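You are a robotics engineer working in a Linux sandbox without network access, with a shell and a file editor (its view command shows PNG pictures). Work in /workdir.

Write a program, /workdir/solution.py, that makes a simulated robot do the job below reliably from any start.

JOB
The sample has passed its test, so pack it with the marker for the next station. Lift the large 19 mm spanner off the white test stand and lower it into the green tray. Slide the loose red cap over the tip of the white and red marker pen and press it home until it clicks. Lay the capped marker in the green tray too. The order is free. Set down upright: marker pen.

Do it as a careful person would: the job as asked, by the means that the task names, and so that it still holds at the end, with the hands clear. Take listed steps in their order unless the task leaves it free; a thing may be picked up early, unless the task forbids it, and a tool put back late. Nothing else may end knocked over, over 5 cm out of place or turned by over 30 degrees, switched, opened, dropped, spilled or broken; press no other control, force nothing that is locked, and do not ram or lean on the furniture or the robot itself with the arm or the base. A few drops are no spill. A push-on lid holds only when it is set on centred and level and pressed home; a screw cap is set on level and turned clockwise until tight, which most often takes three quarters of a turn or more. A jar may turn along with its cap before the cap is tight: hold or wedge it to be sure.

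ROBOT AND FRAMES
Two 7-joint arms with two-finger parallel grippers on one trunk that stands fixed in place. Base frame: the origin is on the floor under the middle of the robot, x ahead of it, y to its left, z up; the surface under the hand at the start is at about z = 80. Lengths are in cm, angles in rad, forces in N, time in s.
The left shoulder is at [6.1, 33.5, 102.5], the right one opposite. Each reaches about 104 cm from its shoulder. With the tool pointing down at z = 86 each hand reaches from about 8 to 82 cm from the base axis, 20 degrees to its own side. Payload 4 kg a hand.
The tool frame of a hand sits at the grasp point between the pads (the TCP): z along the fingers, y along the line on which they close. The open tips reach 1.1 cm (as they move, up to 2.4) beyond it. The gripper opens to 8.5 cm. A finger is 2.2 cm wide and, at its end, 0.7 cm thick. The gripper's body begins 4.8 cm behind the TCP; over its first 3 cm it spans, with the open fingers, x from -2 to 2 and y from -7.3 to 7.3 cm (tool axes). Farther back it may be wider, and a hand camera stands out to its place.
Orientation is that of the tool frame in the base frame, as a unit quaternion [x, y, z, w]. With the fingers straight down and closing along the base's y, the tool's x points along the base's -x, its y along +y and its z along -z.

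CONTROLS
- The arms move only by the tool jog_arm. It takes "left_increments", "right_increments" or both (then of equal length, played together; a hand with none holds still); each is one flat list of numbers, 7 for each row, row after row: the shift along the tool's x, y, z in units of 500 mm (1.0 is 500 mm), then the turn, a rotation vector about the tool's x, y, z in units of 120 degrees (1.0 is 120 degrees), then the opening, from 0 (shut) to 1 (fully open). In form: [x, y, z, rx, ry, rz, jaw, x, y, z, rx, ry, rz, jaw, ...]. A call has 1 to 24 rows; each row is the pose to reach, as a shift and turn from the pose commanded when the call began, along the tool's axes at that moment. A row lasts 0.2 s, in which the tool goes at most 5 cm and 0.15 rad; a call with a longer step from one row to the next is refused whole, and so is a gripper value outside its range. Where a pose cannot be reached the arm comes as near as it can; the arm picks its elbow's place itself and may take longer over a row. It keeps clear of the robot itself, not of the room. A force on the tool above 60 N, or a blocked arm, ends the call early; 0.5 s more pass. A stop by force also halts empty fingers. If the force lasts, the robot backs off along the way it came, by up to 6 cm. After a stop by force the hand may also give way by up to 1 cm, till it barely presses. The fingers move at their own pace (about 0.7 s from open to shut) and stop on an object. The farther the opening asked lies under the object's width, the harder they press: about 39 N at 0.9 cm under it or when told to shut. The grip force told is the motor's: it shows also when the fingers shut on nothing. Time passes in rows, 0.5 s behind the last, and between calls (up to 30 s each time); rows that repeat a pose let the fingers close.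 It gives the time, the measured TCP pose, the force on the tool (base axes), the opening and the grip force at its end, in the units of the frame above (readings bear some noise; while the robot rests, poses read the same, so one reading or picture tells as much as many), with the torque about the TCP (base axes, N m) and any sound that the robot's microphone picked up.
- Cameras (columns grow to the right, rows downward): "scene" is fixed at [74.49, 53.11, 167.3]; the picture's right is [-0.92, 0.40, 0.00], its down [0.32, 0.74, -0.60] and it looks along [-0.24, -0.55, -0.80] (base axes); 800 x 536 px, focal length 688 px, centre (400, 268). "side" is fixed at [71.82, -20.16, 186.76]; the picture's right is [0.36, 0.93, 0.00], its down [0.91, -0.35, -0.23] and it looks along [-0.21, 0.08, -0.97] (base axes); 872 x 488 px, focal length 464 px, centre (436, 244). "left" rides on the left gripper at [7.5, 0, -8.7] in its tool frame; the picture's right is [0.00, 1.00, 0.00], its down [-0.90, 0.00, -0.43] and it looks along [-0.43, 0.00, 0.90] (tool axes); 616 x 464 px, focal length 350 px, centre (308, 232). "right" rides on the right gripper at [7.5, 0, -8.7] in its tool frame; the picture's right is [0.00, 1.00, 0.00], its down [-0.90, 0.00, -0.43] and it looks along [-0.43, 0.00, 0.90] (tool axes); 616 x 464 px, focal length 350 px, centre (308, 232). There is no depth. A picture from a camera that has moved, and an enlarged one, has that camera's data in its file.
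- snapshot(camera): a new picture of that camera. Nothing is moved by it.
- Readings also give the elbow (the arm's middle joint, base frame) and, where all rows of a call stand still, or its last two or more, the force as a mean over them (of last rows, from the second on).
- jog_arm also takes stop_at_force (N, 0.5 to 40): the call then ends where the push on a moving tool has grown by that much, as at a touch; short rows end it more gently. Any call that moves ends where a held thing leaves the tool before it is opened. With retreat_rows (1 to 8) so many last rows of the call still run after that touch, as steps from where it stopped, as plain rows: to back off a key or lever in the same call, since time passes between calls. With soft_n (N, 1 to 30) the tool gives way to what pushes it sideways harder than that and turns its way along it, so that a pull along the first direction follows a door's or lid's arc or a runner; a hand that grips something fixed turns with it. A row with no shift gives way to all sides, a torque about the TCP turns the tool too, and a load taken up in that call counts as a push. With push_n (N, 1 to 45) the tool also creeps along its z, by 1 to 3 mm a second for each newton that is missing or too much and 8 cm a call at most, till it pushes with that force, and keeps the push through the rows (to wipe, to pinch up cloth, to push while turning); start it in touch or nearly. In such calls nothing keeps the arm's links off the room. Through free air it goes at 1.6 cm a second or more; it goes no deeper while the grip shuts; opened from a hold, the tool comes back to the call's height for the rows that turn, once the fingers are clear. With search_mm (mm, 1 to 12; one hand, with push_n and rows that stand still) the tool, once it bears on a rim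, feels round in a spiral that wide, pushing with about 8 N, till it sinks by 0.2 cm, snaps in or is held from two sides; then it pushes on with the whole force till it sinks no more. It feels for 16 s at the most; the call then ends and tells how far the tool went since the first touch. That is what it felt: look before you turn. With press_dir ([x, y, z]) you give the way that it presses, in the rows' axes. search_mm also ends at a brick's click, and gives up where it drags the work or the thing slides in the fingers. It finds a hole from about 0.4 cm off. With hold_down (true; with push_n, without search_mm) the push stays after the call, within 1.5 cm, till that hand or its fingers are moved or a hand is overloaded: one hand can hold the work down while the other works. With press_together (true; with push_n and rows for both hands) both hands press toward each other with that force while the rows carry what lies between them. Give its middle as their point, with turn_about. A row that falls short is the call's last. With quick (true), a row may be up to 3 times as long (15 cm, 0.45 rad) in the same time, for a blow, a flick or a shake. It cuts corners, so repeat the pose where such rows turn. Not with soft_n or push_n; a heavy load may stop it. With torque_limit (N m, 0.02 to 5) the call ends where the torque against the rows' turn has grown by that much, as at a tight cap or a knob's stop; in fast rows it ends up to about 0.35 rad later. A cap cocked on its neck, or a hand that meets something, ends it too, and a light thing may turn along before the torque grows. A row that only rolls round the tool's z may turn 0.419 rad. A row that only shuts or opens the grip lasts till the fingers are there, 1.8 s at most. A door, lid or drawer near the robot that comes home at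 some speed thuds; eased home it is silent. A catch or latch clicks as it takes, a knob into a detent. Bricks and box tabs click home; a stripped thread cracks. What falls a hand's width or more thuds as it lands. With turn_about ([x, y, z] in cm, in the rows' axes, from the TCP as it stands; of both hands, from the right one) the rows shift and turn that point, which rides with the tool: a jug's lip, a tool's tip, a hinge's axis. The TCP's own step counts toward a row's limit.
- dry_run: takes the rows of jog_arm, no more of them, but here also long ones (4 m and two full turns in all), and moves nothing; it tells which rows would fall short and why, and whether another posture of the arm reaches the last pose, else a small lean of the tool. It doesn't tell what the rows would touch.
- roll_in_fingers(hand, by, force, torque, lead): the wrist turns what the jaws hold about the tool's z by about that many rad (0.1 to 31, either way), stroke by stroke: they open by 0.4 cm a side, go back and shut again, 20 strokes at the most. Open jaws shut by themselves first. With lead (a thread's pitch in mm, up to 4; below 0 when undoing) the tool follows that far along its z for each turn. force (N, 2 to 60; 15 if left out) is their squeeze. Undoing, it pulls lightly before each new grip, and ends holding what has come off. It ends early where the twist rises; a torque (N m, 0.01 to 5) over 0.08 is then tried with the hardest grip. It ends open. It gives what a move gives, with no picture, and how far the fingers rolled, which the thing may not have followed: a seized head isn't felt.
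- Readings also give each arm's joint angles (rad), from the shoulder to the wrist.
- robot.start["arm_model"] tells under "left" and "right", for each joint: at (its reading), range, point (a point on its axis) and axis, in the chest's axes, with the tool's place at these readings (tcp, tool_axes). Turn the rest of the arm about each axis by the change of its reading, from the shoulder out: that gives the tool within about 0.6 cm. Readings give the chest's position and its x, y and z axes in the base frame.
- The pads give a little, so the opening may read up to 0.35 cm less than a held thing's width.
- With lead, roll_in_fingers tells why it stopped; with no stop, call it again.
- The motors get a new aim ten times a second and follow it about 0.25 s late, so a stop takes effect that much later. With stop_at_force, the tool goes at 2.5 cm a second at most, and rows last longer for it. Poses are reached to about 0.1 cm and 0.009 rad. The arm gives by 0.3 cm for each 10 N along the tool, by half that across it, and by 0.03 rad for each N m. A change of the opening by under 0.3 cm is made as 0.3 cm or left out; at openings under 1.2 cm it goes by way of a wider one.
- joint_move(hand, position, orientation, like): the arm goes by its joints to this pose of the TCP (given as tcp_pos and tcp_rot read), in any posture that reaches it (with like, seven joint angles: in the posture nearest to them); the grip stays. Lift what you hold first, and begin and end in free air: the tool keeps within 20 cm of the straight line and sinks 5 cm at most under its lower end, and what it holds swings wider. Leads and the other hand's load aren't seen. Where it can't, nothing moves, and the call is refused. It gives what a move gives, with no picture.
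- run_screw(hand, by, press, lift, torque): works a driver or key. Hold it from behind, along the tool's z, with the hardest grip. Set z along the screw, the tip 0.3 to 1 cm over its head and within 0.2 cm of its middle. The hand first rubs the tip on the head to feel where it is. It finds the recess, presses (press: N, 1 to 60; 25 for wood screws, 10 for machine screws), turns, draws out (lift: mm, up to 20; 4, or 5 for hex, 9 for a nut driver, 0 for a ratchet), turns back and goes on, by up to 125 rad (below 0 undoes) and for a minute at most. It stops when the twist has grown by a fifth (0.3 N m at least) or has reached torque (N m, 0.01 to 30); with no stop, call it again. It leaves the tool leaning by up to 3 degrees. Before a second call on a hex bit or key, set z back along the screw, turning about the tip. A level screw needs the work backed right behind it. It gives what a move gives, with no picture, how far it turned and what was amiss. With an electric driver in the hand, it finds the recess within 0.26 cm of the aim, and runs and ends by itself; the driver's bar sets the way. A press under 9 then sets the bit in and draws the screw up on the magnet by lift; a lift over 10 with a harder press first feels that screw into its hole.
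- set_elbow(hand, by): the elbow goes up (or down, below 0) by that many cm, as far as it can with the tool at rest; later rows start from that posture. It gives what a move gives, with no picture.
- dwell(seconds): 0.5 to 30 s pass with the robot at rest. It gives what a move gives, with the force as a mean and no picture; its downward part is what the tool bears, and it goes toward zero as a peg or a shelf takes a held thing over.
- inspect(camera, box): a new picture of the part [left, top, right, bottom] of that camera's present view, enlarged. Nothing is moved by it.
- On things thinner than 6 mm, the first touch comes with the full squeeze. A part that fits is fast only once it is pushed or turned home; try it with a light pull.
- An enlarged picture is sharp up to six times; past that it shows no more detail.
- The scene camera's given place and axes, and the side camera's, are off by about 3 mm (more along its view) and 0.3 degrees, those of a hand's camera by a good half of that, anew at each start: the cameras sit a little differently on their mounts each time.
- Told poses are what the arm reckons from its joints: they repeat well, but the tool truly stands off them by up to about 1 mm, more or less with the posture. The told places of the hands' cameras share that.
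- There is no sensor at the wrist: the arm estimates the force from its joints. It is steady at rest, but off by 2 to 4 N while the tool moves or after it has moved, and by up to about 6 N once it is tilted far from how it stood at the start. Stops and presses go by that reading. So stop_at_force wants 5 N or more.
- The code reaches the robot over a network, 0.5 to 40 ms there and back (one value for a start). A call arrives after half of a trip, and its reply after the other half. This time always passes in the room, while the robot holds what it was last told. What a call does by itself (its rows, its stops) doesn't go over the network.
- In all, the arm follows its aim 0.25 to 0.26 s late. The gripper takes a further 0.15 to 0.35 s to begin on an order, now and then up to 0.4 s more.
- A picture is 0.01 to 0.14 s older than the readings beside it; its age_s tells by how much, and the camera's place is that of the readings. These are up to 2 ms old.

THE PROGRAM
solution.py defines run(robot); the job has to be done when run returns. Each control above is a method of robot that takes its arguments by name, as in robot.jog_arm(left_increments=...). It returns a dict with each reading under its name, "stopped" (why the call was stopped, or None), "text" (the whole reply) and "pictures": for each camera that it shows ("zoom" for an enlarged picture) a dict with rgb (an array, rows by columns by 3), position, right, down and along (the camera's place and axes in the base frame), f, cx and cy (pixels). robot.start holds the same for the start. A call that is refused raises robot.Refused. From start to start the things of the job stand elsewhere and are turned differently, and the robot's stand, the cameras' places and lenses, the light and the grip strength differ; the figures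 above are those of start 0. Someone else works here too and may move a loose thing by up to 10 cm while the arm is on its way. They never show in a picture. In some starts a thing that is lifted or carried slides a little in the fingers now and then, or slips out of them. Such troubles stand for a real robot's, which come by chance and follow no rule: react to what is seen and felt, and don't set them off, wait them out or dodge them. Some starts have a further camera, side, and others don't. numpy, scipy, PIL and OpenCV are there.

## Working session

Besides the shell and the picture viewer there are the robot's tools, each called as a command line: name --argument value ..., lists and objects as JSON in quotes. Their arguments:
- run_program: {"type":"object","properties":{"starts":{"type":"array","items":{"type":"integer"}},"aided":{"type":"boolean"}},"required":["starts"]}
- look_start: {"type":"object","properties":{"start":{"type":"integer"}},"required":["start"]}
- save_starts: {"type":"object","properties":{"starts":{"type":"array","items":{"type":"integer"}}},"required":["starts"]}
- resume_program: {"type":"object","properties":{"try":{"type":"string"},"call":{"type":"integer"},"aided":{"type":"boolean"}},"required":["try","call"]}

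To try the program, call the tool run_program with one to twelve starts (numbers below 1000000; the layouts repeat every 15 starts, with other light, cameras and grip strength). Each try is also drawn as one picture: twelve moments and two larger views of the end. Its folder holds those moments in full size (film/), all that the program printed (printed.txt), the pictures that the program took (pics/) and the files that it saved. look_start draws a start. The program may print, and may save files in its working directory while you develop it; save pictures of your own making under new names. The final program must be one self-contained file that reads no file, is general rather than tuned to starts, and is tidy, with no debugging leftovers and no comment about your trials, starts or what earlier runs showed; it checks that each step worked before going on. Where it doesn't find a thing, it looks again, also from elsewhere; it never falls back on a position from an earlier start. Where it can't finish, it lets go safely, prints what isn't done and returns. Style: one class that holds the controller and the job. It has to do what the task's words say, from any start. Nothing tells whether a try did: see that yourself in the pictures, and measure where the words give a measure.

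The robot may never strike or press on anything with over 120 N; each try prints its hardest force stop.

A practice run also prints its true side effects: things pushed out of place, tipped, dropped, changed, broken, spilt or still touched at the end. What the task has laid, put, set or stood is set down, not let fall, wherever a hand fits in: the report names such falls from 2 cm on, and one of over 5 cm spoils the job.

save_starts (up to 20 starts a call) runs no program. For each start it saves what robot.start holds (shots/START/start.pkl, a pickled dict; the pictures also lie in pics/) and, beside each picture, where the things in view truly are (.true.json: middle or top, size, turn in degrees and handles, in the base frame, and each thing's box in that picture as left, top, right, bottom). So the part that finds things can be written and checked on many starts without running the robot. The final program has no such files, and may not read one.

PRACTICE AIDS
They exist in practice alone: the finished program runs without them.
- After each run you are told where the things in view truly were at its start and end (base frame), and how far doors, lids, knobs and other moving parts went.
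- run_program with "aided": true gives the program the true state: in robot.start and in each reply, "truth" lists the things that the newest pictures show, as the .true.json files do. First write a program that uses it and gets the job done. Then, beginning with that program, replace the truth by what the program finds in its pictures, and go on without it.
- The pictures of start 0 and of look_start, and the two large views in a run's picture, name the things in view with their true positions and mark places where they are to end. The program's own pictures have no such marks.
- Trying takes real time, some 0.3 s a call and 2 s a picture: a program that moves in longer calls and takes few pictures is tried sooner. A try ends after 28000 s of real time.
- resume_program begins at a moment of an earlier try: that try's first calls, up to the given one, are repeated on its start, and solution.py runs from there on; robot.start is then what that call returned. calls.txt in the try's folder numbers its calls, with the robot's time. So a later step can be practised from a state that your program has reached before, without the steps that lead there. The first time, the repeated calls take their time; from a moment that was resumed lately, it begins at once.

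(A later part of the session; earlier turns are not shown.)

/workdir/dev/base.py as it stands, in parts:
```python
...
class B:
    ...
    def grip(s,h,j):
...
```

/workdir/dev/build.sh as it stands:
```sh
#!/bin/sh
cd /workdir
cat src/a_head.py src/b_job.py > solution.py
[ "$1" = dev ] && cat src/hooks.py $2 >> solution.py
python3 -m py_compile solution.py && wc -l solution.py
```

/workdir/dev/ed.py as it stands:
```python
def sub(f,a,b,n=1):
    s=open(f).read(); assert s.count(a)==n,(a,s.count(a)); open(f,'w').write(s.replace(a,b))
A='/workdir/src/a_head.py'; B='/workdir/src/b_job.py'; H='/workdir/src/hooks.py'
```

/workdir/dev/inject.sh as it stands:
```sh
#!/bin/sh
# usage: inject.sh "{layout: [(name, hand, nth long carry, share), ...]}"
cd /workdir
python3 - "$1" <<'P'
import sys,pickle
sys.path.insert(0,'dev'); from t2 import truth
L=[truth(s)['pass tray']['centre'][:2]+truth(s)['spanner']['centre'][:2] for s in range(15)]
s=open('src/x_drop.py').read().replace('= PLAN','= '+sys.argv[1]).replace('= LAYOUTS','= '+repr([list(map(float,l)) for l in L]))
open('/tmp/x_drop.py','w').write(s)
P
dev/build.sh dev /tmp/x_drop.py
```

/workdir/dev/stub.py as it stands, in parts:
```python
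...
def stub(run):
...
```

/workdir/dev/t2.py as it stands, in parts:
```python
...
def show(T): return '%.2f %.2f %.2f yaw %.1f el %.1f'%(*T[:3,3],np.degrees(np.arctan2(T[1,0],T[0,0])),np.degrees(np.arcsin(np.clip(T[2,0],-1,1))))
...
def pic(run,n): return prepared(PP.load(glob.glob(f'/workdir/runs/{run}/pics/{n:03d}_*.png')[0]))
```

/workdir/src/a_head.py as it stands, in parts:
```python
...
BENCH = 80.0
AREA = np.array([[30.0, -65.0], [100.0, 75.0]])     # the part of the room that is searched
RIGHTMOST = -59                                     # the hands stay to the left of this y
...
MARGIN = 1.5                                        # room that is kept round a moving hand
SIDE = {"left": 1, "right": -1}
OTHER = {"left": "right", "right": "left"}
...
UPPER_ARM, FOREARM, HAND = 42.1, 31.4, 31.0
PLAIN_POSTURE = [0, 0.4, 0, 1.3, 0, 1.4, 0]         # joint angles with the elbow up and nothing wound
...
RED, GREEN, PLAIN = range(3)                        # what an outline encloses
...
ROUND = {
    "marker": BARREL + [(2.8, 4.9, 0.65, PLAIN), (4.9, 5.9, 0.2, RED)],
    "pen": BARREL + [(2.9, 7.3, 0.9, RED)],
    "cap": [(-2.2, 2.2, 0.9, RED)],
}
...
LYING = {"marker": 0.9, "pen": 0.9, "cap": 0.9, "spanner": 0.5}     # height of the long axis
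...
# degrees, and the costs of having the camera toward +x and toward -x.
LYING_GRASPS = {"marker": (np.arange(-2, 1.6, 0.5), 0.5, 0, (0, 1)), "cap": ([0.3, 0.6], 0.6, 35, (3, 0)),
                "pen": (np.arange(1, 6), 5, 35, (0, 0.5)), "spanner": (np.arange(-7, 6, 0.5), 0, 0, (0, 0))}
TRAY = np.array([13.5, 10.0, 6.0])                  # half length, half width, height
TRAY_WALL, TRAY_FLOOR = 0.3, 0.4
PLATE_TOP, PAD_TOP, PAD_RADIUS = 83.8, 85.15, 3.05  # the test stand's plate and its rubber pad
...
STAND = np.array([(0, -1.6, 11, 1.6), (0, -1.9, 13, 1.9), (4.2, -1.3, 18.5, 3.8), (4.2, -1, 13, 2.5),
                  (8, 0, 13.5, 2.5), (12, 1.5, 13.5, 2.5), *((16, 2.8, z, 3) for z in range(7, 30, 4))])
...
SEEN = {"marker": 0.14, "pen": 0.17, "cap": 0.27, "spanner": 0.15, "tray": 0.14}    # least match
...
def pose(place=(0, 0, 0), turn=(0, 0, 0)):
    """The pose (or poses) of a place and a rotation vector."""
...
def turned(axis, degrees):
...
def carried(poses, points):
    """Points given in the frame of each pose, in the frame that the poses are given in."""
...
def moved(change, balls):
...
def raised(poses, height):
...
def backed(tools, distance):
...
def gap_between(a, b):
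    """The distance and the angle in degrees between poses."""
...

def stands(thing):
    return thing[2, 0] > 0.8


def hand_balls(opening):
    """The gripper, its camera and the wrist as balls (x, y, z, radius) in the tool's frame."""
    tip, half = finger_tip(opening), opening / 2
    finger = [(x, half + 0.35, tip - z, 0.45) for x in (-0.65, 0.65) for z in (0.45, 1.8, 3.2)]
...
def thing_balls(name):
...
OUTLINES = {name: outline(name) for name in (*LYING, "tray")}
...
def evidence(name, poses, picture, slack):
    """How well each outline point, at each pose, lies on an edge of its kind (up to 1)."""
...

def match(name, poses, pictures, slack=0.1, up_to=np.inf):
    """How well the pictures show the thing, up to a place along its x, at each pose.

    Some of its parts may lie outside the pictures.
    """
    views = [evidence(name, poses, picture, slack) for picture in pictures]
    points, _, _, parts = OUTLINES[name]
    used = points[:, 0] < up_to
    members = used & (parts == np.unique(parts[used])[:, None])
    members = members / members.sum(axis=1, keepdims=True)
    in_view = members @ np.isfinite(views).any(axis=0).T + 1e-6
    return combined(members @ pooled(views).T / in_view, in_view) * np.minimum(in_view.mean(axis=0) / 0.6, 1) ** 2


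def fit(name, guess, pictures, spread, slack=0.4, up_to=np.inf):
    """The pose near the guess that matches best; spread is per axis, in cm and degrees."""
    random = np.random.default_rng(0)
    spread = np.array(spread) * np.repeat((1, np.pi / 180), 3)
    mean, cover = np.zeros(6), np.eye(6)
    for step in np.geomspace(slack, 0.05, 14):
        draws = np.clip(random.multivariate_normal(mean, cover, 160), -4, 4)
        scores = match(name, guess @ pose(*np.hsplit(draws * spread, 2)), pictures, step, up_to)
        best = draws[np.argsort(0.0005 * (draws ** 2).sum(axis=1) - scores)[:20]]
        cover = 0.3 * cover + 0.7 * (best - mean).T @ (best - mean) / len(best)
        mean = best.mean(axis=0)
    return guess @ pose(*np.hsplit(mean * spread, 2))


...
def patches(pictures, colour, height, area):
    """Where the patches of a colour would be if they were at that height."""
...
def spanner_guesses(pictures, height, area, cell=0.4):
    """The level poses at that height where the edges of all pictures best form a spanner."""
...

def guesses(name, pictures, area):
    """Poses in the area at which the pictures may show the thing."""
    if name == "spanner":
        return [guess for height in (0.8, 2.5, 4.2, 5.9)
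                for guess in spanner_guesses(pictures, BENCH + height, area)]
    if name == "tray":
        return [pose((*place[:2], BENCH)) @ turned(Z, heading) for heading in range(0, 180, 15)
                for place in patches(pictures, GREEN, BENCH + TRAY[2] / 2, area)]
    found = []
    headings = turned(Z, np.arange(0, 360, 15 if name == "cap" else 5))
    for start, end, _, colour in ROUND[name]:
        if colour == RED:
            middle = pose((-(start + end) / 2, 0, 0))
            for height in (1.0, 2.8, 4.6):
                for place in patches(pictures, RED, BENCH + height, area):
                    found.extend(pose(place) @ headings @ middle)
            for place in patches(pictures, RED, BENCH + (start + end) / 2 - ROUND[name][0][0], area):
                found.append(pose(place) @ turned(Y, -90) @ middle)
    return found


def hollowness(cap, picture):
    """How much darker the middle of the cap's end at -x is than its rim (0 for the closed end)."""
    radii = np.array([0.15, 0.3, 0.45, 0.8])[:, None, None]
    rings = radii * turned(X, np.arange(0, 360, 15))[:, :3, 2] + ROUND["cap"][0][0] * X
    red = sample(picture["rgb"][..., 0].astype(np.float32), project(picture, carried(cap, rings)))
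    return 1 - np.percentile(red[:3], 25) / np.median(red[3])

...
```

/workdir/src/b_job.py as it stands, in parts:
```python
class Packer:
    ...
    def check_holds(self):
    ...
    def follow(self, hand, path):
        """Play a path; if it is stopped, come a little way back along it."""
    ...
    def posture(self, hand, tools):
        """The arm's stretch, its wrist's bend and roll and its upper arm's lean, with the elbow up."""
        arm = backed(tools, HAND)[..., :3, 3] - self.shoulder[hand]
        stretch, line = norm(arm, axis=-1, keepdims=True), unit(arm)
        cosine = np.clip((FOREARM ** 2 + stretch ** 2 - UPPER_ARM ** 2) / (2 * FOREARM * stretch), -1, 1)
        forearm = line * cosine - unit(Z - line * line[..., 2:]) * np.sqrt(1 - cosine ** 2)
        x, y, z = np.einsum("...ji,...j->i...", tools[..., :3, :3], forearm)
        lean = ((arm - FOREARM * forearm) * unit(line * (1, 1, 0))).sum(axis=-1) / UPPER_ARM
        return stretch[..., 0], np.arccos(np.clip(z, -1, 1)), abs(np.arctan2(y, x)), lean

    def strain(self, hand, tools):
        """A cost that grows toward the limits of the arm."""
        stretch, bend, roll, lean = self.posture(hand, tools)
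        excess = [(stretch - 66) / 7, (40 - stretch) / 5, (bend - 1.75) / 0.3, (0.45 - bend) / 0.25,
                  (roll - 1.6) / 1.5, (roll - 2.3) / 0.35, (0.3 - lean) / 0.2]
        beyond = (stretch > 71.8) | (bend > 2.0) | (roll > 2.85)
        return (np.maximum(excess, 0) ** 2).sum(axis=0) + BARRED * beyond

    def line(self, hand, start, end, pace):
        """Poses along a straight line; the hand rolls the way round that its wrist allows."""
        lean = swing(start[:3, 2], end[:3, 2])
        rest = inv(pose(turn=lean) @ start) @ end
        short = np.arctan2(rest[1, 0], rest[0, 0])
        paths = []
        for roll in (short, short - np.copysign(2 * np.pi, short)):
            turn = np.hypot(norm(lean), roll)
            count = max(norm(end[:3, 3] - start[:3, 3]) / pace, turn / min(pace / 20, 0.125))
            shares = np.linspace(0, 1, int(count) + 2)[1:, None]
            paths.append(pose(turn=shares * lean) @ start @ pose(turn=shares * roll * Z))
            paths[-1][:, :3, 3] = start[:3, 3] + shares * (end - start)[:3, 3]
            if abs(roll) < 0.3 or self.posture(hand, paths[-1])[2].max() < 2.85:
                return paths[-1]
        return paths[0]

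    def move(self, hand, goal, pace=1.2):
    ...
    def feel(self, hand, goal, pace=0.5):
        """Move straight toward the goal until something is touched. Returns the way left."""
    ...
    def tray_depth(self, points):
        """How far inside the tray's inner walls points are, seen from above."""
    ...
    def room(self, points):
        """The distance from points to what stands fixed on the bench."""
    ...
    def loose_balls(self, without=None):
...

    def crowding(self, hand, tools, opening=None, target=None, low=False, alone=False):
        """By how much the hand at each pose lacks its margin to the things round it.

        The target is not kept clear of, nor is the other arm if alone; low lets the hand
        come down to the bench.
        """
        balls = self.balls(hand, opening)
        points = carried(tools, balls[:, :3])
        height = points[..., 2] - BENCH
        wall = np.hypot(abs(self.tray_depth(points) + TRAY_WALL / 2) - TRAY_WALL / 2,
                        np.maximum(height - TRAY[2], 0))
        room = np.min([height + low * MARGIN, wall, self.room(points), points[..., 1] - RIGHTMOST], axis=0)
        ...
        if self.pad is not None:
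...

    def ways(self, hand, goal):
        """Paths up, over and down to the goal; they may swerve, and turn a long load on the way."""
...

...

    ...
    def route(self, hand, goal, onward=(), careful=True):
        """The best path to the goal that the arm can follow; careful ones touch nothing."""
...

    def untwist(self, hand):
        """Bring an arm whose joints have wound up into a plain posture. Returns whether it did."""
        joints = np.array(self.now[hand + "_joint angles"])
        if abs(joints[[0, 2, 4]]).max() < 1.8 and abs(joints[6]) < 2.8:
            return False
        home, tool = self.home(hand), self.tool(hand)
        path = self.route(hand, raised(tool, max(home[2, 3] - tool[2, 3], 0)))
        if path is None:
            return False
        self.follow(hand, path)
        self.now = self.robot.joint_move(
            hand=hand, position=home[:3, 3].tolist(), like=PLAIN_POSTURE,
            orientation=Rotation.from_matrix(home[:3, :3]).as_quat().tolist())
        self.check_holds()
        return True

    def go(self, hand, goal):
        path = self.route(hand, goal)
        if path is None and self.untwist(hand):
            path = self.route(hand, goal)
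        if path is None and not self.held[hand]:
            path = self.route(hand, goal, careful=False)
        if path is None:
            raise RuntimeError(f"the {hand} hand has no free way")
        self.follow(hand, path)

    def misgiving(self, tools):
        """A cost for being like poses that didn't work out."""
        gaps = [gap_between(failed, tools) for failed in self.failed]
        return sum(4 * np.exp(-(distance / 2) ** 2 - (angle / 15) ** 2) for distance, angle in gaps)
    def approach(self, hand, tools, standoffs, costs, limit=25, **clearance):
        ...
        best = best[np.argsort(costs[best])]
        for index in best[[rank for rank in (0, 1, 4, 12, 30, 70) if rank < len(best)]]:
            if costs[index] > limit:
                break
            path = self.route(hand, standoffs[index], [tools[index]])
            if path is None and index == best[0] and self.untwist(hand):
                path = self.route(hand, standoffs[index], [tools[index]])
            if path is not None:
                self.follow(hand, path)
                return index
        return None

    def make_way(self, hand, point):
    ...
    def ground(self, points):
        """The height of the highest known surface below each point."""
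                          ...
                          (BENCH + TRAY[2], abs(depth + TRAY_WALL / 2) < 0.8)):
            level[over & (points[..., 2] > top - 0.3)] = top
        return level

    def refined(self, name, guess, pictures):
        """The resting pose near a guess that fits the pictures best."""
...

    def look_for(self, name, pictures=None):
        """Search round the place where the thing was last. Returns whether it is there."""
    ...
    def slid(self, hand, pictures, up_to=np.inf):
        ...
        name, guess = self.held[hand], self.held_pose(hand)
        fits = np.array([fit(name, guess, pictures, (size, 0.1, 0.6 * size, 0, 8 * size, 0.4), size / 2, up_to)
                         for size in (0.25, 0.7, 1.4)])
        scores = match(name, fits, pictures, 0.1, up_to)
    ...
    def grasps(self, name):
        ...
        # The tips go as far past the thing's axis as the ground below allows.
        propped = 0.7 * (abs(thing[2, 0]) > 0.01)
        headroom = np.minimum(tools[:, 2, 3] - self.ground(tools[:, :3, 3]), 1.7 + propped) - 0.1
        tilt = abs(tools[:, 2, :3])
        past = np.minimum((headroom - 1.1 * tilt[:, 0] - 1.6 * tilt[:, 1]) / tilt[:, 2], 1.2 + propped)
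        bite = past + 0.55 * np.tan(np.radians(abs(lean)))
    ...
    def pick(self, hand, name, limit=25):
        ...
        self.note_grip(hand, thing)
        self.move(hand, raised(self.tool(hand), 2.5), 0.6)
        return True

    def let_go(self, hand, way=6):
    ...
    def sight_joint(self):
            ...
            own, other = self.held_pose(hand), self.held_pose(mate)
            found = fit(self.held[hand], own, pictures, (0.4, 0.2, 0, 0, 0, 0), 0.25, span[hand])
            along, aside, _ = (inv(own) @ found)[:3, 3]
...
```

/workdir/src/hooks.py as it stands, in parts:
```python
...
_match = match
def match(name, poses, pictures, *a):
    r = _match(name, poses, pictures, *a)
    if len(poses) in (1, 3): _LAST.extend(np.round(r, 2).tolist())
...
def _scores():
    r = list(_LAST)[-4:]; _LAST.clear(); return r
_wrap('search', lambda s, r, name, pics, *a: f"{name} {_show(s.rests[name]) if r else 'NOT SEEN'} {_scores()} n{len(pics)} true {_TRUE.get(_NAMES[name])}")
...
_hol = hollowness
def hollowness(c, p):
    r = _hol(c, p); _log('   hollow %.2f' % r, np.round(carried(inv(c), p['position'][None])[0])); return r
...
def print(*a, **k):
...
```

```bash
cd /workdir/dev; python3 - <<'E'
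from ed import *
# signed roll
sub(B,"np.arccos(np.clip(z, -1, 1)), abs(np.arctan2(y, x)), lean","np.arccos(np.clip(z, -1, 1)), -SIDE[hand] * np.arctan2(y, x), lean")
sub(B,'''                  (roll - 1.6) / 1.5, (roll - 2.3) / 0.35, (0.3 - lean) / 0.2]
        beyond = (stretch > 71.8) | (bend > 2.0) | (roll > 2.85)''','''                  (abs(roll) - 1.6) / 1.5, (abs(roll) - 2.3) / 0.35, (0.3 - lean) / 0.2]
        beyond = (stretch > 71.8) | (bend > 2.0) | (abs(roll) > 2.85)''')
sub(B,'''        paths = []
        for roll in (short, short - np.copysign(2 * np.pi, short)):''','''        unturned = gap_between(start, self.tool(hand))[1] < 5
        wrist = self.now[hand + "_joint angles"][6] if unturned else self.posture(hand, start)[2]
        paths = []
        for roll in (short, short - np.copysign(2 * np.pi, short)):''')
sub(B,"self.posture(hand, paths[-1])[2].max() < 2.85:","abs(np.unwrap([wrist, *self.posture(hand, paths[-1])[2]])[-1]) < np.pi + 0.01:")
s=open(B).read()
a=s.index('    def untwist(self, hand):'); b=s.index('    def misgiving(self')
s=s[:a]+'''    def untwist(self, hand):
        """Bring an arm into a plain posture, high over the bench. Returns whether it did."""
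        joints = abs(np.array(self.now[hand + "_joint angles"]))
        if joints[[0, 2, 4, 6]].max() < (1.8 if self.held[hand] else 0.8):
            return False
        home, tool = self.home(hand), self.tool(hand)
        shift = (home - tool)[:3, 3]
        for aloft in (pose(shift) @ tool, raised(tool, max(shift[2], 0))):
            path = self.route(hand, aloft)
            if path is not None:
                self.follow(hand, path)
                self.now = self.robot.joint_move(
                    hand=hand, position=home[:3, 3].tolist(), like=PLAIN_POSTURE,
                    orientation=Rotation.from_matrix(home[:3, :3]).as_quat().tolist())
                self.check_holds()
                return True
        return False

    def go(self, hand, goal):
        path = self.route(hand, goal)
        if path is None and self.untwist(hand):
            path = self.route(hand, goal)
        if path is None and not self.held[hand]:
            path = self.route(hand, goal, careful=False)
        if path is None:
            raise RuntimeError(f"the {hand} hand has no free way")
        self.follow(hand, path)

'''+s[b:]
open(B,'w').write(s)
sub(B,'''        for index in best[[rank for rank in (0, 1, 4, 12, 30, 70) if rank < len(best)]]:
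            if costs[index] > limit:
                break
            path = self.route(hand, standoffs[index], [tools[index]])
            if path is None and index == best[0] and self.untwist(hand):
                path = self.route(hand, standoffs[index], [tools[index]])
            if path is not None:
                self.follow(hand, path)
                return index
        return None
''','''        best = best[costs[best] <= limit]
        best = [best[rank] for rank in (0, 1, 4, 12, 30, 70) if rank < len(best)]
        for last_try in (False, True):
            for index in best:
                path = self.route(hand, standoffs[index], [tools[index]])
                if path is not None:
                    self.follow(hand, path)
                    return index
            if last_try or not (best and self.untwist(hand)):
                return None
''')

# hidden parts, pivoted fits
sub(A,'''def match(name, poses, pictures, slack=0.1, up_to=np.inf):
    """How well the pictures show the thing, up to a place along its x, at each pose.

    Some of its parts may lie outside the pictures.
    """
    views = [evidence(name, poses, picture, slack) for picture in pictures]
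    points, _, _, parts = OUTLINES[name]
''','''def match(name, poses, pictures, slack=0.1, up_to=np.inf, covered=None):
    """How well the pictures show the thing, up to a place along its x, at each pose.

    Some of its parts may lie outside the pictures, or at points that are known to be covered.
    """
    views = np.array([evidence(name, poses, picture, slack) for picture in pictures])
    points, _, _, parts = OUTLINES[name]
    if covered:
        views[:, covered(carried(poses, points))] = np.nan
''')
sub(A,'''def fit(name, guess, pictures, spread, slack=0.4, up_to=np.inf):
    """The pose near the guess that matches best; spread is per axis, in cm and degrees."""
    random = np.random.default_rng(0)
''','''def fit(name, guess, pictures, spread, slack=0.4, frame=None, **limits):
    """The pose near the guess that matches best.

    The spread is in cm along, and degrees about, the axes of the frame, or else of the guess.
    """
    def varied(draws):
        return frame @ pose(*np.hsplit(draws * spread, 2)) @ inv(frame) @ guess

    frame = guess if frame is None else frame
    random = np.random.default_rng(0)
''')
sub(A,"match(name, guess @ pose(*np.hsplit(draws * spread, 2)), pictures, step, up_to)","match(name, varied(draws), pictures, step, **limits)")
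sub(A,"    return guess @ pose(*np.hsplit(mean * spread, 2))","    return varied(mean)")
sub(B,"size / 2, up_to)\n                         for size","size / 2, up_to=up_to)\n                         for size")
sub(B,"0.25, span[hand])","0.25, up_to=span[hand])")
s=open(A).read()
a=s.index('def guesses(name, pictures, area):'); b=s.index('def hollowness(')
s=s[:a]+'''def guesses(name, pictures, area):
    """Poses in the area at which the pictures may show the thing: level, propped up or upright."""
    if name == "tray":
        return [pose((*place[:2], BENCH)) @ turned(Z, heading) for heading in range(0, 180, 15)
                for place in patches(pictures, GREEN, BENCH + TRAY[2] / 2, area)]
    found = []
    if name == "spanner":
        for height in (0.7, 2.5, PLATE_TOP + 0.5 - BENCH, PAD_TOP + 0.5 - BENCH):
            rise = np.degrees(np.arcsin((height - 0.5) / 12.5))
            rises = [0] * (not 1 < height < 4) + [rise, -rise] * (height > 1)
            for guess in spanner_guesses(pictures, BENCH + height, area):
                found.extend(guess @ turned(Y, rises))
        return found
    headings = turned(Z, np.arange(0, 360, 15 if name == "cap" else 5))
    first, last = ROUND[name][0][0], ROUND[name][-1][1]
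    rises = [0] if name == "cap" else range(-45, 61, 15)
    for middle in [(start + end) / 2 for start, end, _, colour in ROUND[name] if colour == RED]:
        for floor, rise in [(PLATE_TOP, 0), (BENCH, 90), *((BENCH, rise) for rise in rises)]:
            sine = np.sin(np.radians(rise))
            height = floor + LYING[name] * np.sqrt(1 - sine ** 2) + middle * sine - min(first * sine, last * sine)
            turns = headings[:1 if rise == 90 else None] @ turned(Y, -rise) @ pose(-middle * X)
            for place in patches(pictures, RED, height + 0.2, area):
                found.extend(pose(place) @ turns)
    return found


'''+s[b:]
open(A,'w').write(s)
sub(A,'''def stands(thing):
    return thing[2, 0] > 0.8
''','''def stands(thing):
    return thing[2, 0] > 0.97


def propped(thing):
    return abs(thing[2, 0]) > 0.01 and not stands(thing)
''')
s=open(B).read()
a=s.index('    def refined(self'); b=s.index('    def look_for(self')
s=s[:a]+'''    def covered(self, points):
        """Which points lie under something that stands on the bench."""
        return self.room(points) < 0

    def refined(self, name, guess, pictures):
        """The resting pose near a guess that fits the pictures best, and how well it does."""
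        if name == "tray":
            found = fit(name, guess, pictures, (2.5, 2.5, 0, 0, 0, 8), 2.0)
            return found, match(name, found[None], pictures, 0.5)[0]
        points = carried(guess, thing_balls(name)[:, :3])
        low = points[points[:, 2].argmin()]
        floor = self.ground(low[None] if abs(guess[2, 0]) > 0.01 else points).max()
        guess = raised(guess, floor + LYING[name] - low[2])
        frame = pose(np.append(low[:2], floor + LYING[name]) if propped(guess) else guess[:3, 3],
                     np.arctan2(-guess[0, 1], guess[1, 1]) * Z)
        spread = (0.4, 0.4, 0, 0, 3 * propped(guess), 0 if stands(guess) else 8 if name == "cap" else 3)
        found = fit(name, guess, pictures, spread, frame=frame, covered=self.covered)
        score = match(name, found[None], pictures, 0.15, covered=self.covered)[0]
        if propped(guess):
            rise = np.sign(guess[2, 0]) * found[2, 0] * np.ptp(thing_balls(name)[:, 0])
            score *= 0.85 if rise > 1.2 else 0
        return found, score

    def candidates(self, name, pictures, area):
        """The few most likely poses, each unlike the others, of the thing in the area."""
        poses = np.array(guesses(name, pictures, area)).reshape(-1, 4, 4)
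        if name != "tray" and self.field is not None:
            points = carried(poses, thing_balls(name)[:, :3])
            on_bench = (poses[:, 0, 3] > self.front - 2) & (self.covered(points).mean(axis=1) < 0.7)
            poses = poses[on_bench | (self.tray_depth(poses[:, :3, 3]) > 0)]
        slack = 2.0 if name == "tray" else 0.35
        scores = [match(name, poses[i:i + 2000], pictures, slack, covered=self.covered)
                  for i in range(0, len(poses), 2000)]
        poses = poses[np.argsort(-np.concatenate([[], *scores]))]
        tilted = np.array([propped(guess) for guess in poses], bool)
        chosen = []
        for rest in (poses[~tilted], poses[tilted]):
            for _ in range(3):
                if len(rest):
                    chosen.append(rest[0])
                    distance, angle = gap_between(rest[0], rest)
                    rest = rest[(distance > 1.2) | (angle > 12)]
        return chosen

    def search(self, name, pictures, area=AREA):
        """Note where the pictures show the thing at rest: where it was, or else in the area, if any.

        Returns whether they do.
        """
        fits = []
        if name in self.rests:
            known = self.rests.pop(name)
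            self.lost[name] = known[:3, 3]
            fits = [self.refined(name, known, pictures)] if pictures else []
        if pictures and area is not None and not (fits and fits[0][1] > 1.4 * SEEN[name]):
            fits += [self.refined(name, guess, pictures) for guess in self.candidates(name, pictures, area)]
        scores = np.array([score for _, score in fits])
        if scores.max(initial=0) < SEEN[name]:
            return False
        self.rests[name] = fits[np.argmax(scores > 0.93 * scores.max())][0]
        return True

'''+s[b:]
open(B,'w').write(s)
sub(B,'''        propped = 0.7 * (abs(thing[2, 0]) > 0.01)
        headroom = np.minimum(tools[:, 2, 3] - self.ground(tools[:, :3, 3]), 1.7 + propped) - 0.1''','''        deeper = 0.7 * propped(thing)
        headroom = np.minimum(tools[:, 2, 3] - self.ground(tools[:, :3, 3]), 1.7 + deeper) - 0.1''')
sub(B,"1.2 + propped)","1.2 + deeper)")
sub(H,'''def match(name, poses, pictures, *a):
    r = _match(name, poses, pictures, *a)''','''def match(name, poses, pictures, *a, **k):
    r = _match(name, poses, pictures, *a, **k)''')
sub(H,"list(_LAST)[-4:]","list(_LAST)[-7:]")
E
cat pics.py | head -40; cat ../runs/018_start15/calls.txt | sed -n '1,5p;55,62p' | cut -c1-150
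```

```text
import json,glob,numpy as np,cv2,os
def load(f):
    j=json.load(open(f[:-4]+'.json')); p={k:(np.array(v) if isinstance(v,list) else v) for k,v in j.items()}
    p['rgb']=cv2.imread(f)[:,:,::-1].copy(); p['file']=f; p['name']=os.path.basename(f)[4:-4]; return p
def run(d): return [load(f) for f in sorted(glob.glob(f'/workdir/runs/{d}/pics/*.png'))]
def grid(ims,cols,w,out='/workdir/dev/m.png'):
    ims=[cv2.resize(i if i.ndim==3 else np.dstack([i]*3),(w,int(i.shape[0]*w/i.shape[1])),interpolation=cv2.INTER_AREA) for i in ims]
    h=max(i.shape[0] for i in ims); W=np.zeros((h*((len(ims)+cols-1)//cols),w*cols,3),np.uint8)
    for k,i in enumerate(ims): W[(k//cols)*h:(k//cols)*h+i.shape[0],(k%cols)*w:(k%cols+1)*w]=i
    cv2.imwrite(out,W[:,:,::-1])
def proj(p,P):
    d=np.asarray(P,float)-p['position']; z=d@p['along']
    return np.stack([p['cx']+p['f']*(d@p['right'])/z,p['cy']+p['f']*(d@p['down'])/z],-1)
def rect(p,o,a,b,ra,rb,k):
    A,B=np.meshgrid(np.arange(ra[0],ra[1],1/k),np.arange(rb[0],rb[1],1/k))
    uv=proj(p,o+A[...,None]*a+B[...,None]*b).astype(np.float32)-.5
    im=cv2.remap(p['rgb'],uv[...,0],uv[...,1],cv2.INTER_CUBIC)
    for x in range(int(np.ceil(ra[0])),int(ra[1])+1):
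        for y in range(int(np.ceil(rb[0])),int(rb[1])+1):
            cv2.circle(im,(int((x-ra[0])*k),int((y-rb[0])*k)),2 if x%5 or y%5 else 4,(255,0,0),-1)
    return im
1 0.4 s dry_run
2 5.3 s jog_arm
3 6.6 s jog_arm
4 6.6 s snapshot
5 6.7 s dry_run
55 79.3 s jog_arm
56 79.3 s snapshot
57 80.8 s dry_run
58 85.1 s jog_arm
59 85.5 s dry_run
60 91.0 s jog_arm
61 93.1 s jog_arm
62 93.1 s snapshot
```

```bash
cd /workdir/dev; python3 - <<'E'
from ed import *
sub(B,"points[..., 2] > top - 0.3)] = top","points[..., 2] > top - 0.5)] = top")
E
cat > t7.py <<'E'
from stub import *
import re
def test(run,name,nums,near,drop=()):
    p=stub(run); pcs=[pic(run,n) for n in nums]
    for k in (name,*drop): p.rests.pop(k,None)
    p.lost[name]=np.array([*near,82.]); t=time.time()
    area=np.array(near)+np.array([[-25],[25]])
    C=p.candidates(name,pcs,area); F=[p.refined(name,g,pcs) for g in C]
    F.sort(key=lambda f:-f[1]); print(run,name,nums,'%.1fs'%(time.time()-t)); [print('    %.2f'%s,show(f)) for f,s in F[:3]]
if __name__=='__main__':
  for n in ([57,58],[61,65],[79],[84]): test('018_start15','marker',n,(62,-7))
  for n in ([78],[81],[86],[90]): test('018_start19','pen',n,(59,34))
E
python3 t7.py
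```

```text
018_start15 marker [57, 58] 1.5s
    0.22 76.44 -13.54 84.99 yaw 178.4 el -54.9
    0.16 70.40 -5.60 80.90 yaw 177.1 el 0.0
    0.16 69.30 -6.05 84.48 yaw -173.6 el 45.8
018_start15 marker [61, 65] 1.6s
    0.32 70.65 -5.66 80.90 yaw 0.3 el 0.0
    0.27 56.59 15.22 84.51 yaw -78.6 el 39.9
    0.26 70.59 -5.68 80.90 yaw 175.0 el 0.0
018_start15 marker [79] 0.8s
    0.26 70.65 -5.61 80.90 yaw 0.0 el 0.0
    0.22 70.46 -5.57 80.90 yaw 177.2 el 0.0
    0.22 70.46 -5.57 80.90 yaw 177.2 el 0.0
018_start15 marker [84] 0.9s
    0.26 70.64 -5.55 80.90 yaw 0.2 el 0.0
    0.24 70.53 -5.50 80.90 yaw 174.2 el 0.0
    0.24 70.53 -5.49 80.90 yaw 174.2 el 0.0
018_start19 pen [78] 1.0s
    0.38 59.43 33.30 83.50 yaw 56.9 el 26.1
    0.38 59.43 33.30 83.49 yaw 56.9 el 26.0
    0.25 59.97 33.91 84.70 yaw 54.4 el 42.9
018_start19 pen [81] 1.0s
    0.28 62.63 38.07 85.80 yaw 65.0 el 64.1
    0.26 60.83 35.46 84.76 yaw 59.6 el 43.7
    0.19 63.37 39.94 81.87 yaw -119.8 el 11.2
018_start19 pen [86] 0.8s
    0.37 59.46 33.25 83.47 yaw 56.8 el 25.7
    0.37 59.47 33.26 83.49 yaw 56.8 el 26.0
    0.25 59.95 33.88 84.62 yaw 55.6 el 41.6
018_start19 pen [90] 0.8s
    0.27 62.59 38.12 85.78 yaw 61.2 el 63.6
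    0.26 60.80 35.44 84.73 yaw 58.8 el 43.4
    0.19 63.36 40.03 81.95 yaw -120.0 el 12.1
```

```bash
cd /workdir/dev; python3 - <<'E'
from ed import *
s=open(B).read()
a=s.index('    def crowding(self'); b=s.index('    def ways(self')
s=s[:a]+'''    def clearance(self, points, without=None, others=()):
        """The distance from points to all that is on the bench, but for one thing, and to other balls."""
        wall = np.hypot(abs(self.tray_depth(points) + TRAY_WALL / 2) - TRAY_WALL / 2,
                        np.maximum(points[..., 2] - BENCH - TRAY[2], 0))
        room = np.min([wall, self.room(points), points[..., 1] - RIGHTMOST], axis=0)
        others = [*others, *self.loose_balls(without)]
        if self.pad is not None:
            others.append(STAND + (*self.pad, 0))
        for balls in others:
            gaps = cdist(points.reshape(-1, 3), balls[:, :3]) - balls[:, 3]
            room = np.minimum(room, gaps.min(axis=1).reshape(room.shape))
        return room

    def crowding(self, hand, tools, opening=None, target=None, low=False, alone=False):
        """By how much the hand at each pose lacks its margin to the things round it.

        The target is not kept clear of, nor is the other arm if alone; low lets the hand
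        come down to the bench.
        """
        balls, mate = self.balls(hand, opening), OTHER[hand]
        points = carried(tools, balls[:, :3])
        wrist = backed(self.tool(mate), HAND)[:3, 3]
        arm = [moved(self.tool(mate), self.balls(mate)) + (0, 0, 0, 1),
               np.linspace((*wrist, 8), (*self.now[mate + "_elbow"], 8), 5)]
        room = np.minimum(self.clearance(points, target, () if alone else arm),
                          points[..., 2] - BENCH + low * MARGIN)
        return np.maximum(MARGIN - (room - balls[:, 3]).min(axis=-1), 0)

'''+s[b:]
a=s.index('    def covered(self'); b=s.index('    def search(self')
s=s[:a]+'''    def covered(self, points):
        """Which points lie on the bench under something."""
        return (self.room(points) < 0) & (points[..., 2] < BENCH + 2.5)

    def can_rest(self, name, poses):
        """At which poses the thing is on the bench, not inside anything and, if tilted, borne by something."""
        points = carried(poses, thing_balls(name)[:, :3])
        buried = self.room(points) < -1
        aloft = points[..., 2] > points[..., 2].min(axis=1, keepdims=True) + 0.7
        borne = (aloft & (self.clearance(points, name) < 2.2)).any(axis=1) & (buried.mean(axis=1) < 0.3)
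        on_bench = (poses[:, 0, 3] > self.front - 2) | (self.tray_depth(poses[:, :3, 3]) > 0)
        return on_bench & np.where(propped(poses), borne, buried.mean(axis=1) < 0.7)

    def refined(self, name, guess, pictures):
        """The resting pose near a guess that fits the pictures best, and how well it does."""
        if name == "tray":
            found = fit(name, guess, pictures, (2.5, 2.5, 0, 0, 0, 8), 2.0)
            return found, match(name, found[None], pictures, 0.5)[0]
        points = carried(guess, thing_balls(name)[:, :3])
        low = points[points[:, 2].argmin()]
        height = self.ground(low[None] if abs(guess[2, 0]) > 0.01 else points).max() + LYING[name]
        guess = raised(guess, height - low[2])
        frame = pose((*low[:2], height) if propped(guess) else guess[:3, 3],
                     np.arctan2(-guess[0, 1], guess[1, 1]) * Z)
        spread = (0.4, 0.4, 0, 0, 4 * propped(guess), 0 if stands(guess) else 8 if name == "cap" else 3)
        found = fit(name, guess, pictures, spread, frame=frame, covered=self.covered)
        score = match(name, found[None], pictures, 0.15, covered=self.covered)[0]
        if propped(guess):
            rise = np.sign(guess[2, 0]) * found[2, 0] * np.ptp(thing_balls(name)[:, 0])
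            score *= 0.85 * (rise > 1.2 and self.can_rest(name, found[None])[0])
        return found, score

    def candidates(self, name, pictures, area):
        """The few most likely poses, each unlike the others, of the thing in the area."""
        poses = np.array(guesses(name, pictures, area)).reshape(-1, 4, 4)
        if self.field is None:
            poses = poses[~propped(poses)]
        elif name != "tray":
            poses = poses[self.can_rest(name, poses)]
        slack = 2.0 if name == "tray" else 0.35
        scores = [match(name, poses[i:i + 2000], pictures, slack, covered=self.covered)
                  for i in range(0, len(poses), 2000)]
        poses = poses[np.argsort(-np.concatenate([[], *scores]))]
        chosen = []
        for rest in (poses[~propped(poses)], poses[propped(poses)]):
            for _ in range(4):
                if len(rest):
                    chosen.append(rest[0])
                    distance, angle = gap_between(rest[0], rest)
                    rest = rest[(distance > 1.2) | (angle > 12)]
        return chosen

'''+s[b:]
open(B,'w').write(s)
sub(A,'''    return thing[2, 0] > 0.97''','''    return thing[..., 2, 0] > 0.97''')
sub(A,"    return abs(thing[2, 0]) > 0.01 and not stands(thing)","    return (abs(thing[..., 2, 0]) > 0.01) & ~stands(thing)")
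sub(A,'''        views[:, covered(carried(poses, points))] = np.nan''','''        views[:, covered(carried(poses, points)) & ((points[:, 0] > 0) | (name == "spanner"))] = np.nan''')
sub(A,"    Some of its parts may lie outside the pictures, or at points that are known to be covered.","    Some of its parts may lie outside the pictures or, but for a marker's tail, at covered points.")
E
python3 t7.py
```

```text
018_start15 marker [57, 58] 1.9s
    0.22 76.44 -13.54 85.01 yaw 178.5 el -55.2
    0.21 76.45 -13.47 85.02 yaw 177.0 el -55.5
    0.20 76.70 -13.58 84.49 yaw 178.8 el -45.9
018_start15 marker [61, 65] 2.4s
    0.32 70.65 -5.66 80.90 yaw 0.3 el 0.0
    0.28 70.64 -5.87 80.90 yaw -3.0 el 0.0
    0.27 56.59 15.23 84.51 yaw -78.6 el 39.9
018_start15 marker [79] 1.2s
    0.26 70.65 -5.61 80.90 yaw 0.0 el 0.0
    0.25 68.47 -5.65 85.00 yaw -0.1 el 55.2
    0.23 70.64 -5.80 80.90 yaw -3.0 el 0.0
018_start15 marker [84] 1.3s
    0.26 70.64 -5.55 80.90 yaw 0.2 el 0.0
    0.24 70.64 -5.35 80.90 yaw 3.0 el 0.0
    0.23 76.47 -13.13 84.94 yaw -161.2 el -53.8
018_start19 pen [78] 1.1s
    0.38 59.43 33.30 83.50 yaw 56.9 el 26.1
    0.38 59.43 33.30 83.49 yaw 56.9 el 26.0
    0.25 59.96 33.91 84.70 yaw 54.5 el 42.8
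018_start19 pen [81] 1.2s
    0.28 62.63 38.07 85.80 yaw 65.1 el 64.1
    0.26 60.83 35.46 84.76 yaw 59.6 el 43.7
    0.25 59.23 33.16 83.54 yaw 56.4 el 26.7
018_start19 pen [86] 1.1s
    0.37 59.47 33.26 83.47 yaw 56.8 el 25.8
    0.37 59.47 33.26 83.49 yaw 56.8 el 25.9
    0.25 59.95 33.88 84.62 yaw 55.6 el 41.6
018_start19 pen [90] 1.0s
    0.27 62.60 38.11 85.78 yaw 61.6 el 63.5
    0.26 60.80 35.43 84.73 yaw 58.8 el 43.3
    0.25 61.79 38.25 85.60 yaw 50.2 el 59.3
```

```bash
cd /workdir/dev; python3 - <<'E'
from ed import *
sub(A,'rises = [0] if name == "cap" else range(-45, 61, 15)','rises = range(-45, 61, 15) if name == "pen" else [0]')
sub(A,'(np.arange(-2, 1.6, 0.5), 0.5, 0, (0, 1))','(np.arange(-4.5, 1.6, 0.5), 0.5, 0, (0, 1))')
sub(B,"buried = self.room(points) < -1","buried = self.room(points) < -0.3")
sub(B,'''        self.rests[name] = fits[np.argmax(scores > 0.93 * scores.max())][0]
''','''        self.rests[name] = fits[0 if known is not None and scores[0] > 0.75 * scores.max() else scores.argmax()][0]
''')
sub(B,'''        fits = []
        if name in self.rests:
            known = self.rests.pop(name)
            self.lost[name] = known[:3, 3]
            fits = [self.refined(name, known, pictures)] if pictures else []
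        if pictures and area is not None and not (fits and fits[0][1] > 1.4 * SEEN[name]):
            fits += [self.refined(name, guess, pictures) for guess in self.candidates(name, pictures, area)]
        scores = np.array([score for _, score in fits])
        if scores.max(initial=0) < SEEN[name]:
            return False
        self.rests[name] = fits[0 if known is not None and scores[0] > 0.75 * scores.max() else scores.argmax()][0]
        return True
''','''        best, score, known = None, 0, self.rests.pop(name, None)
        if known is not None:
            self.lost[name] = known[:3, 3]
            if pictures:
                best, score = self.refined(name, known, pictures)
        if pictures and area is not None and score < 1.4 * SEEN[name]:
            fits = [self.refined(name, guess, pictures) for guess in self.candidates(name, pictures, area)]
            other, other_score = max(fits, key=lambda found: found[1], default=(None, 0))
            if score < max(SEEN[name], 0.75 * other_score):
                best, score = other, other_score
        if score >= SEEN[name]:
            self.rests[name] = best
        return name in self.rests
''')
sub(B,'''        self.move(hand, raised(self.tool(hand), 2.5), 0.6)
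        return True
''','''        self.lift(hand)
        return True

    def lift(self, hand):
        """Raise the gripped thing, after drawing it out from under whatever may overhang it."""
        way, heading = np.array(list(product(range(9), range(0, 360, 15)))).T
        tools = pose(way[:, None] * turned(Z, heading)[:, :3, 0] + 0.3 * Z) @ self.tool(hand)
        load = carried(tools @ self.grip[hand], thing_balls(self.held[hand])[:, :3])
        room = self.room(load).min(axis=1)
        if room[0] < 0.8:
            costs = way / 4 + 2 * np.maximum(2 - room, 0) ** 2 + self.crowding(hand, tools, low=True) ** 2
            self.feel(hand, tools[costs.argmin()])
        self.move(hand, raised(self.tool(hand), 2.5), 0.6)
''')
E
python3 t7.py 2>&1 | head -12; grep -n 'didn.t get hold' -B1 ../runs/018_start15/log.txt | cut -c1-100
./inject.sh "{4:[('pen','left',1,0.9)], 7:[('pen','left',1,0.6)], 1:[('pen','left',1,1.0)], 5:[('spanner','right',1,0.4)],  3:[('spanner','right',1,0.25)]}"
```

```text
018_start15 marker [57, 58] 1.0s
    0.19 70.53 -5.63 80.90 yaw 0.2 el 0.0
    0.15 57.65 20.75 81.30 yaw 80.9 el 0.0
    0.10 58.67 20.99 81.30 yaw 67.0 el 0.0
018_start15 marker [61, 65] 0.6s
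    0.32 70.65 -5.66 80.90 yaw 0.3 el 0.0
    0.29 70.64 -5.53 80.90 yaw 3.0 el 0.0
    0.28 70.64 -5.87 80.90 yaw -3.0 el 0.0
018_start15 marker [79] 0.5s
    0.26 70.65 -5.61 80.90 yaw 0.0 el 0.0
    0.23 70.64 -5.80 80.90 yaw -3.0 el 0.0
    0.22 70.64 -5.41 80.90 yaw 3.0 el 0.0
24-   #42 jog right ['stop_at_force'] [61.72, -6.75, 82.55] F [0.9, 0.8, 0.6] w 4.01 
25:>> Setback: the right hand didn't get hold of the marker.
1437 solution.py
```

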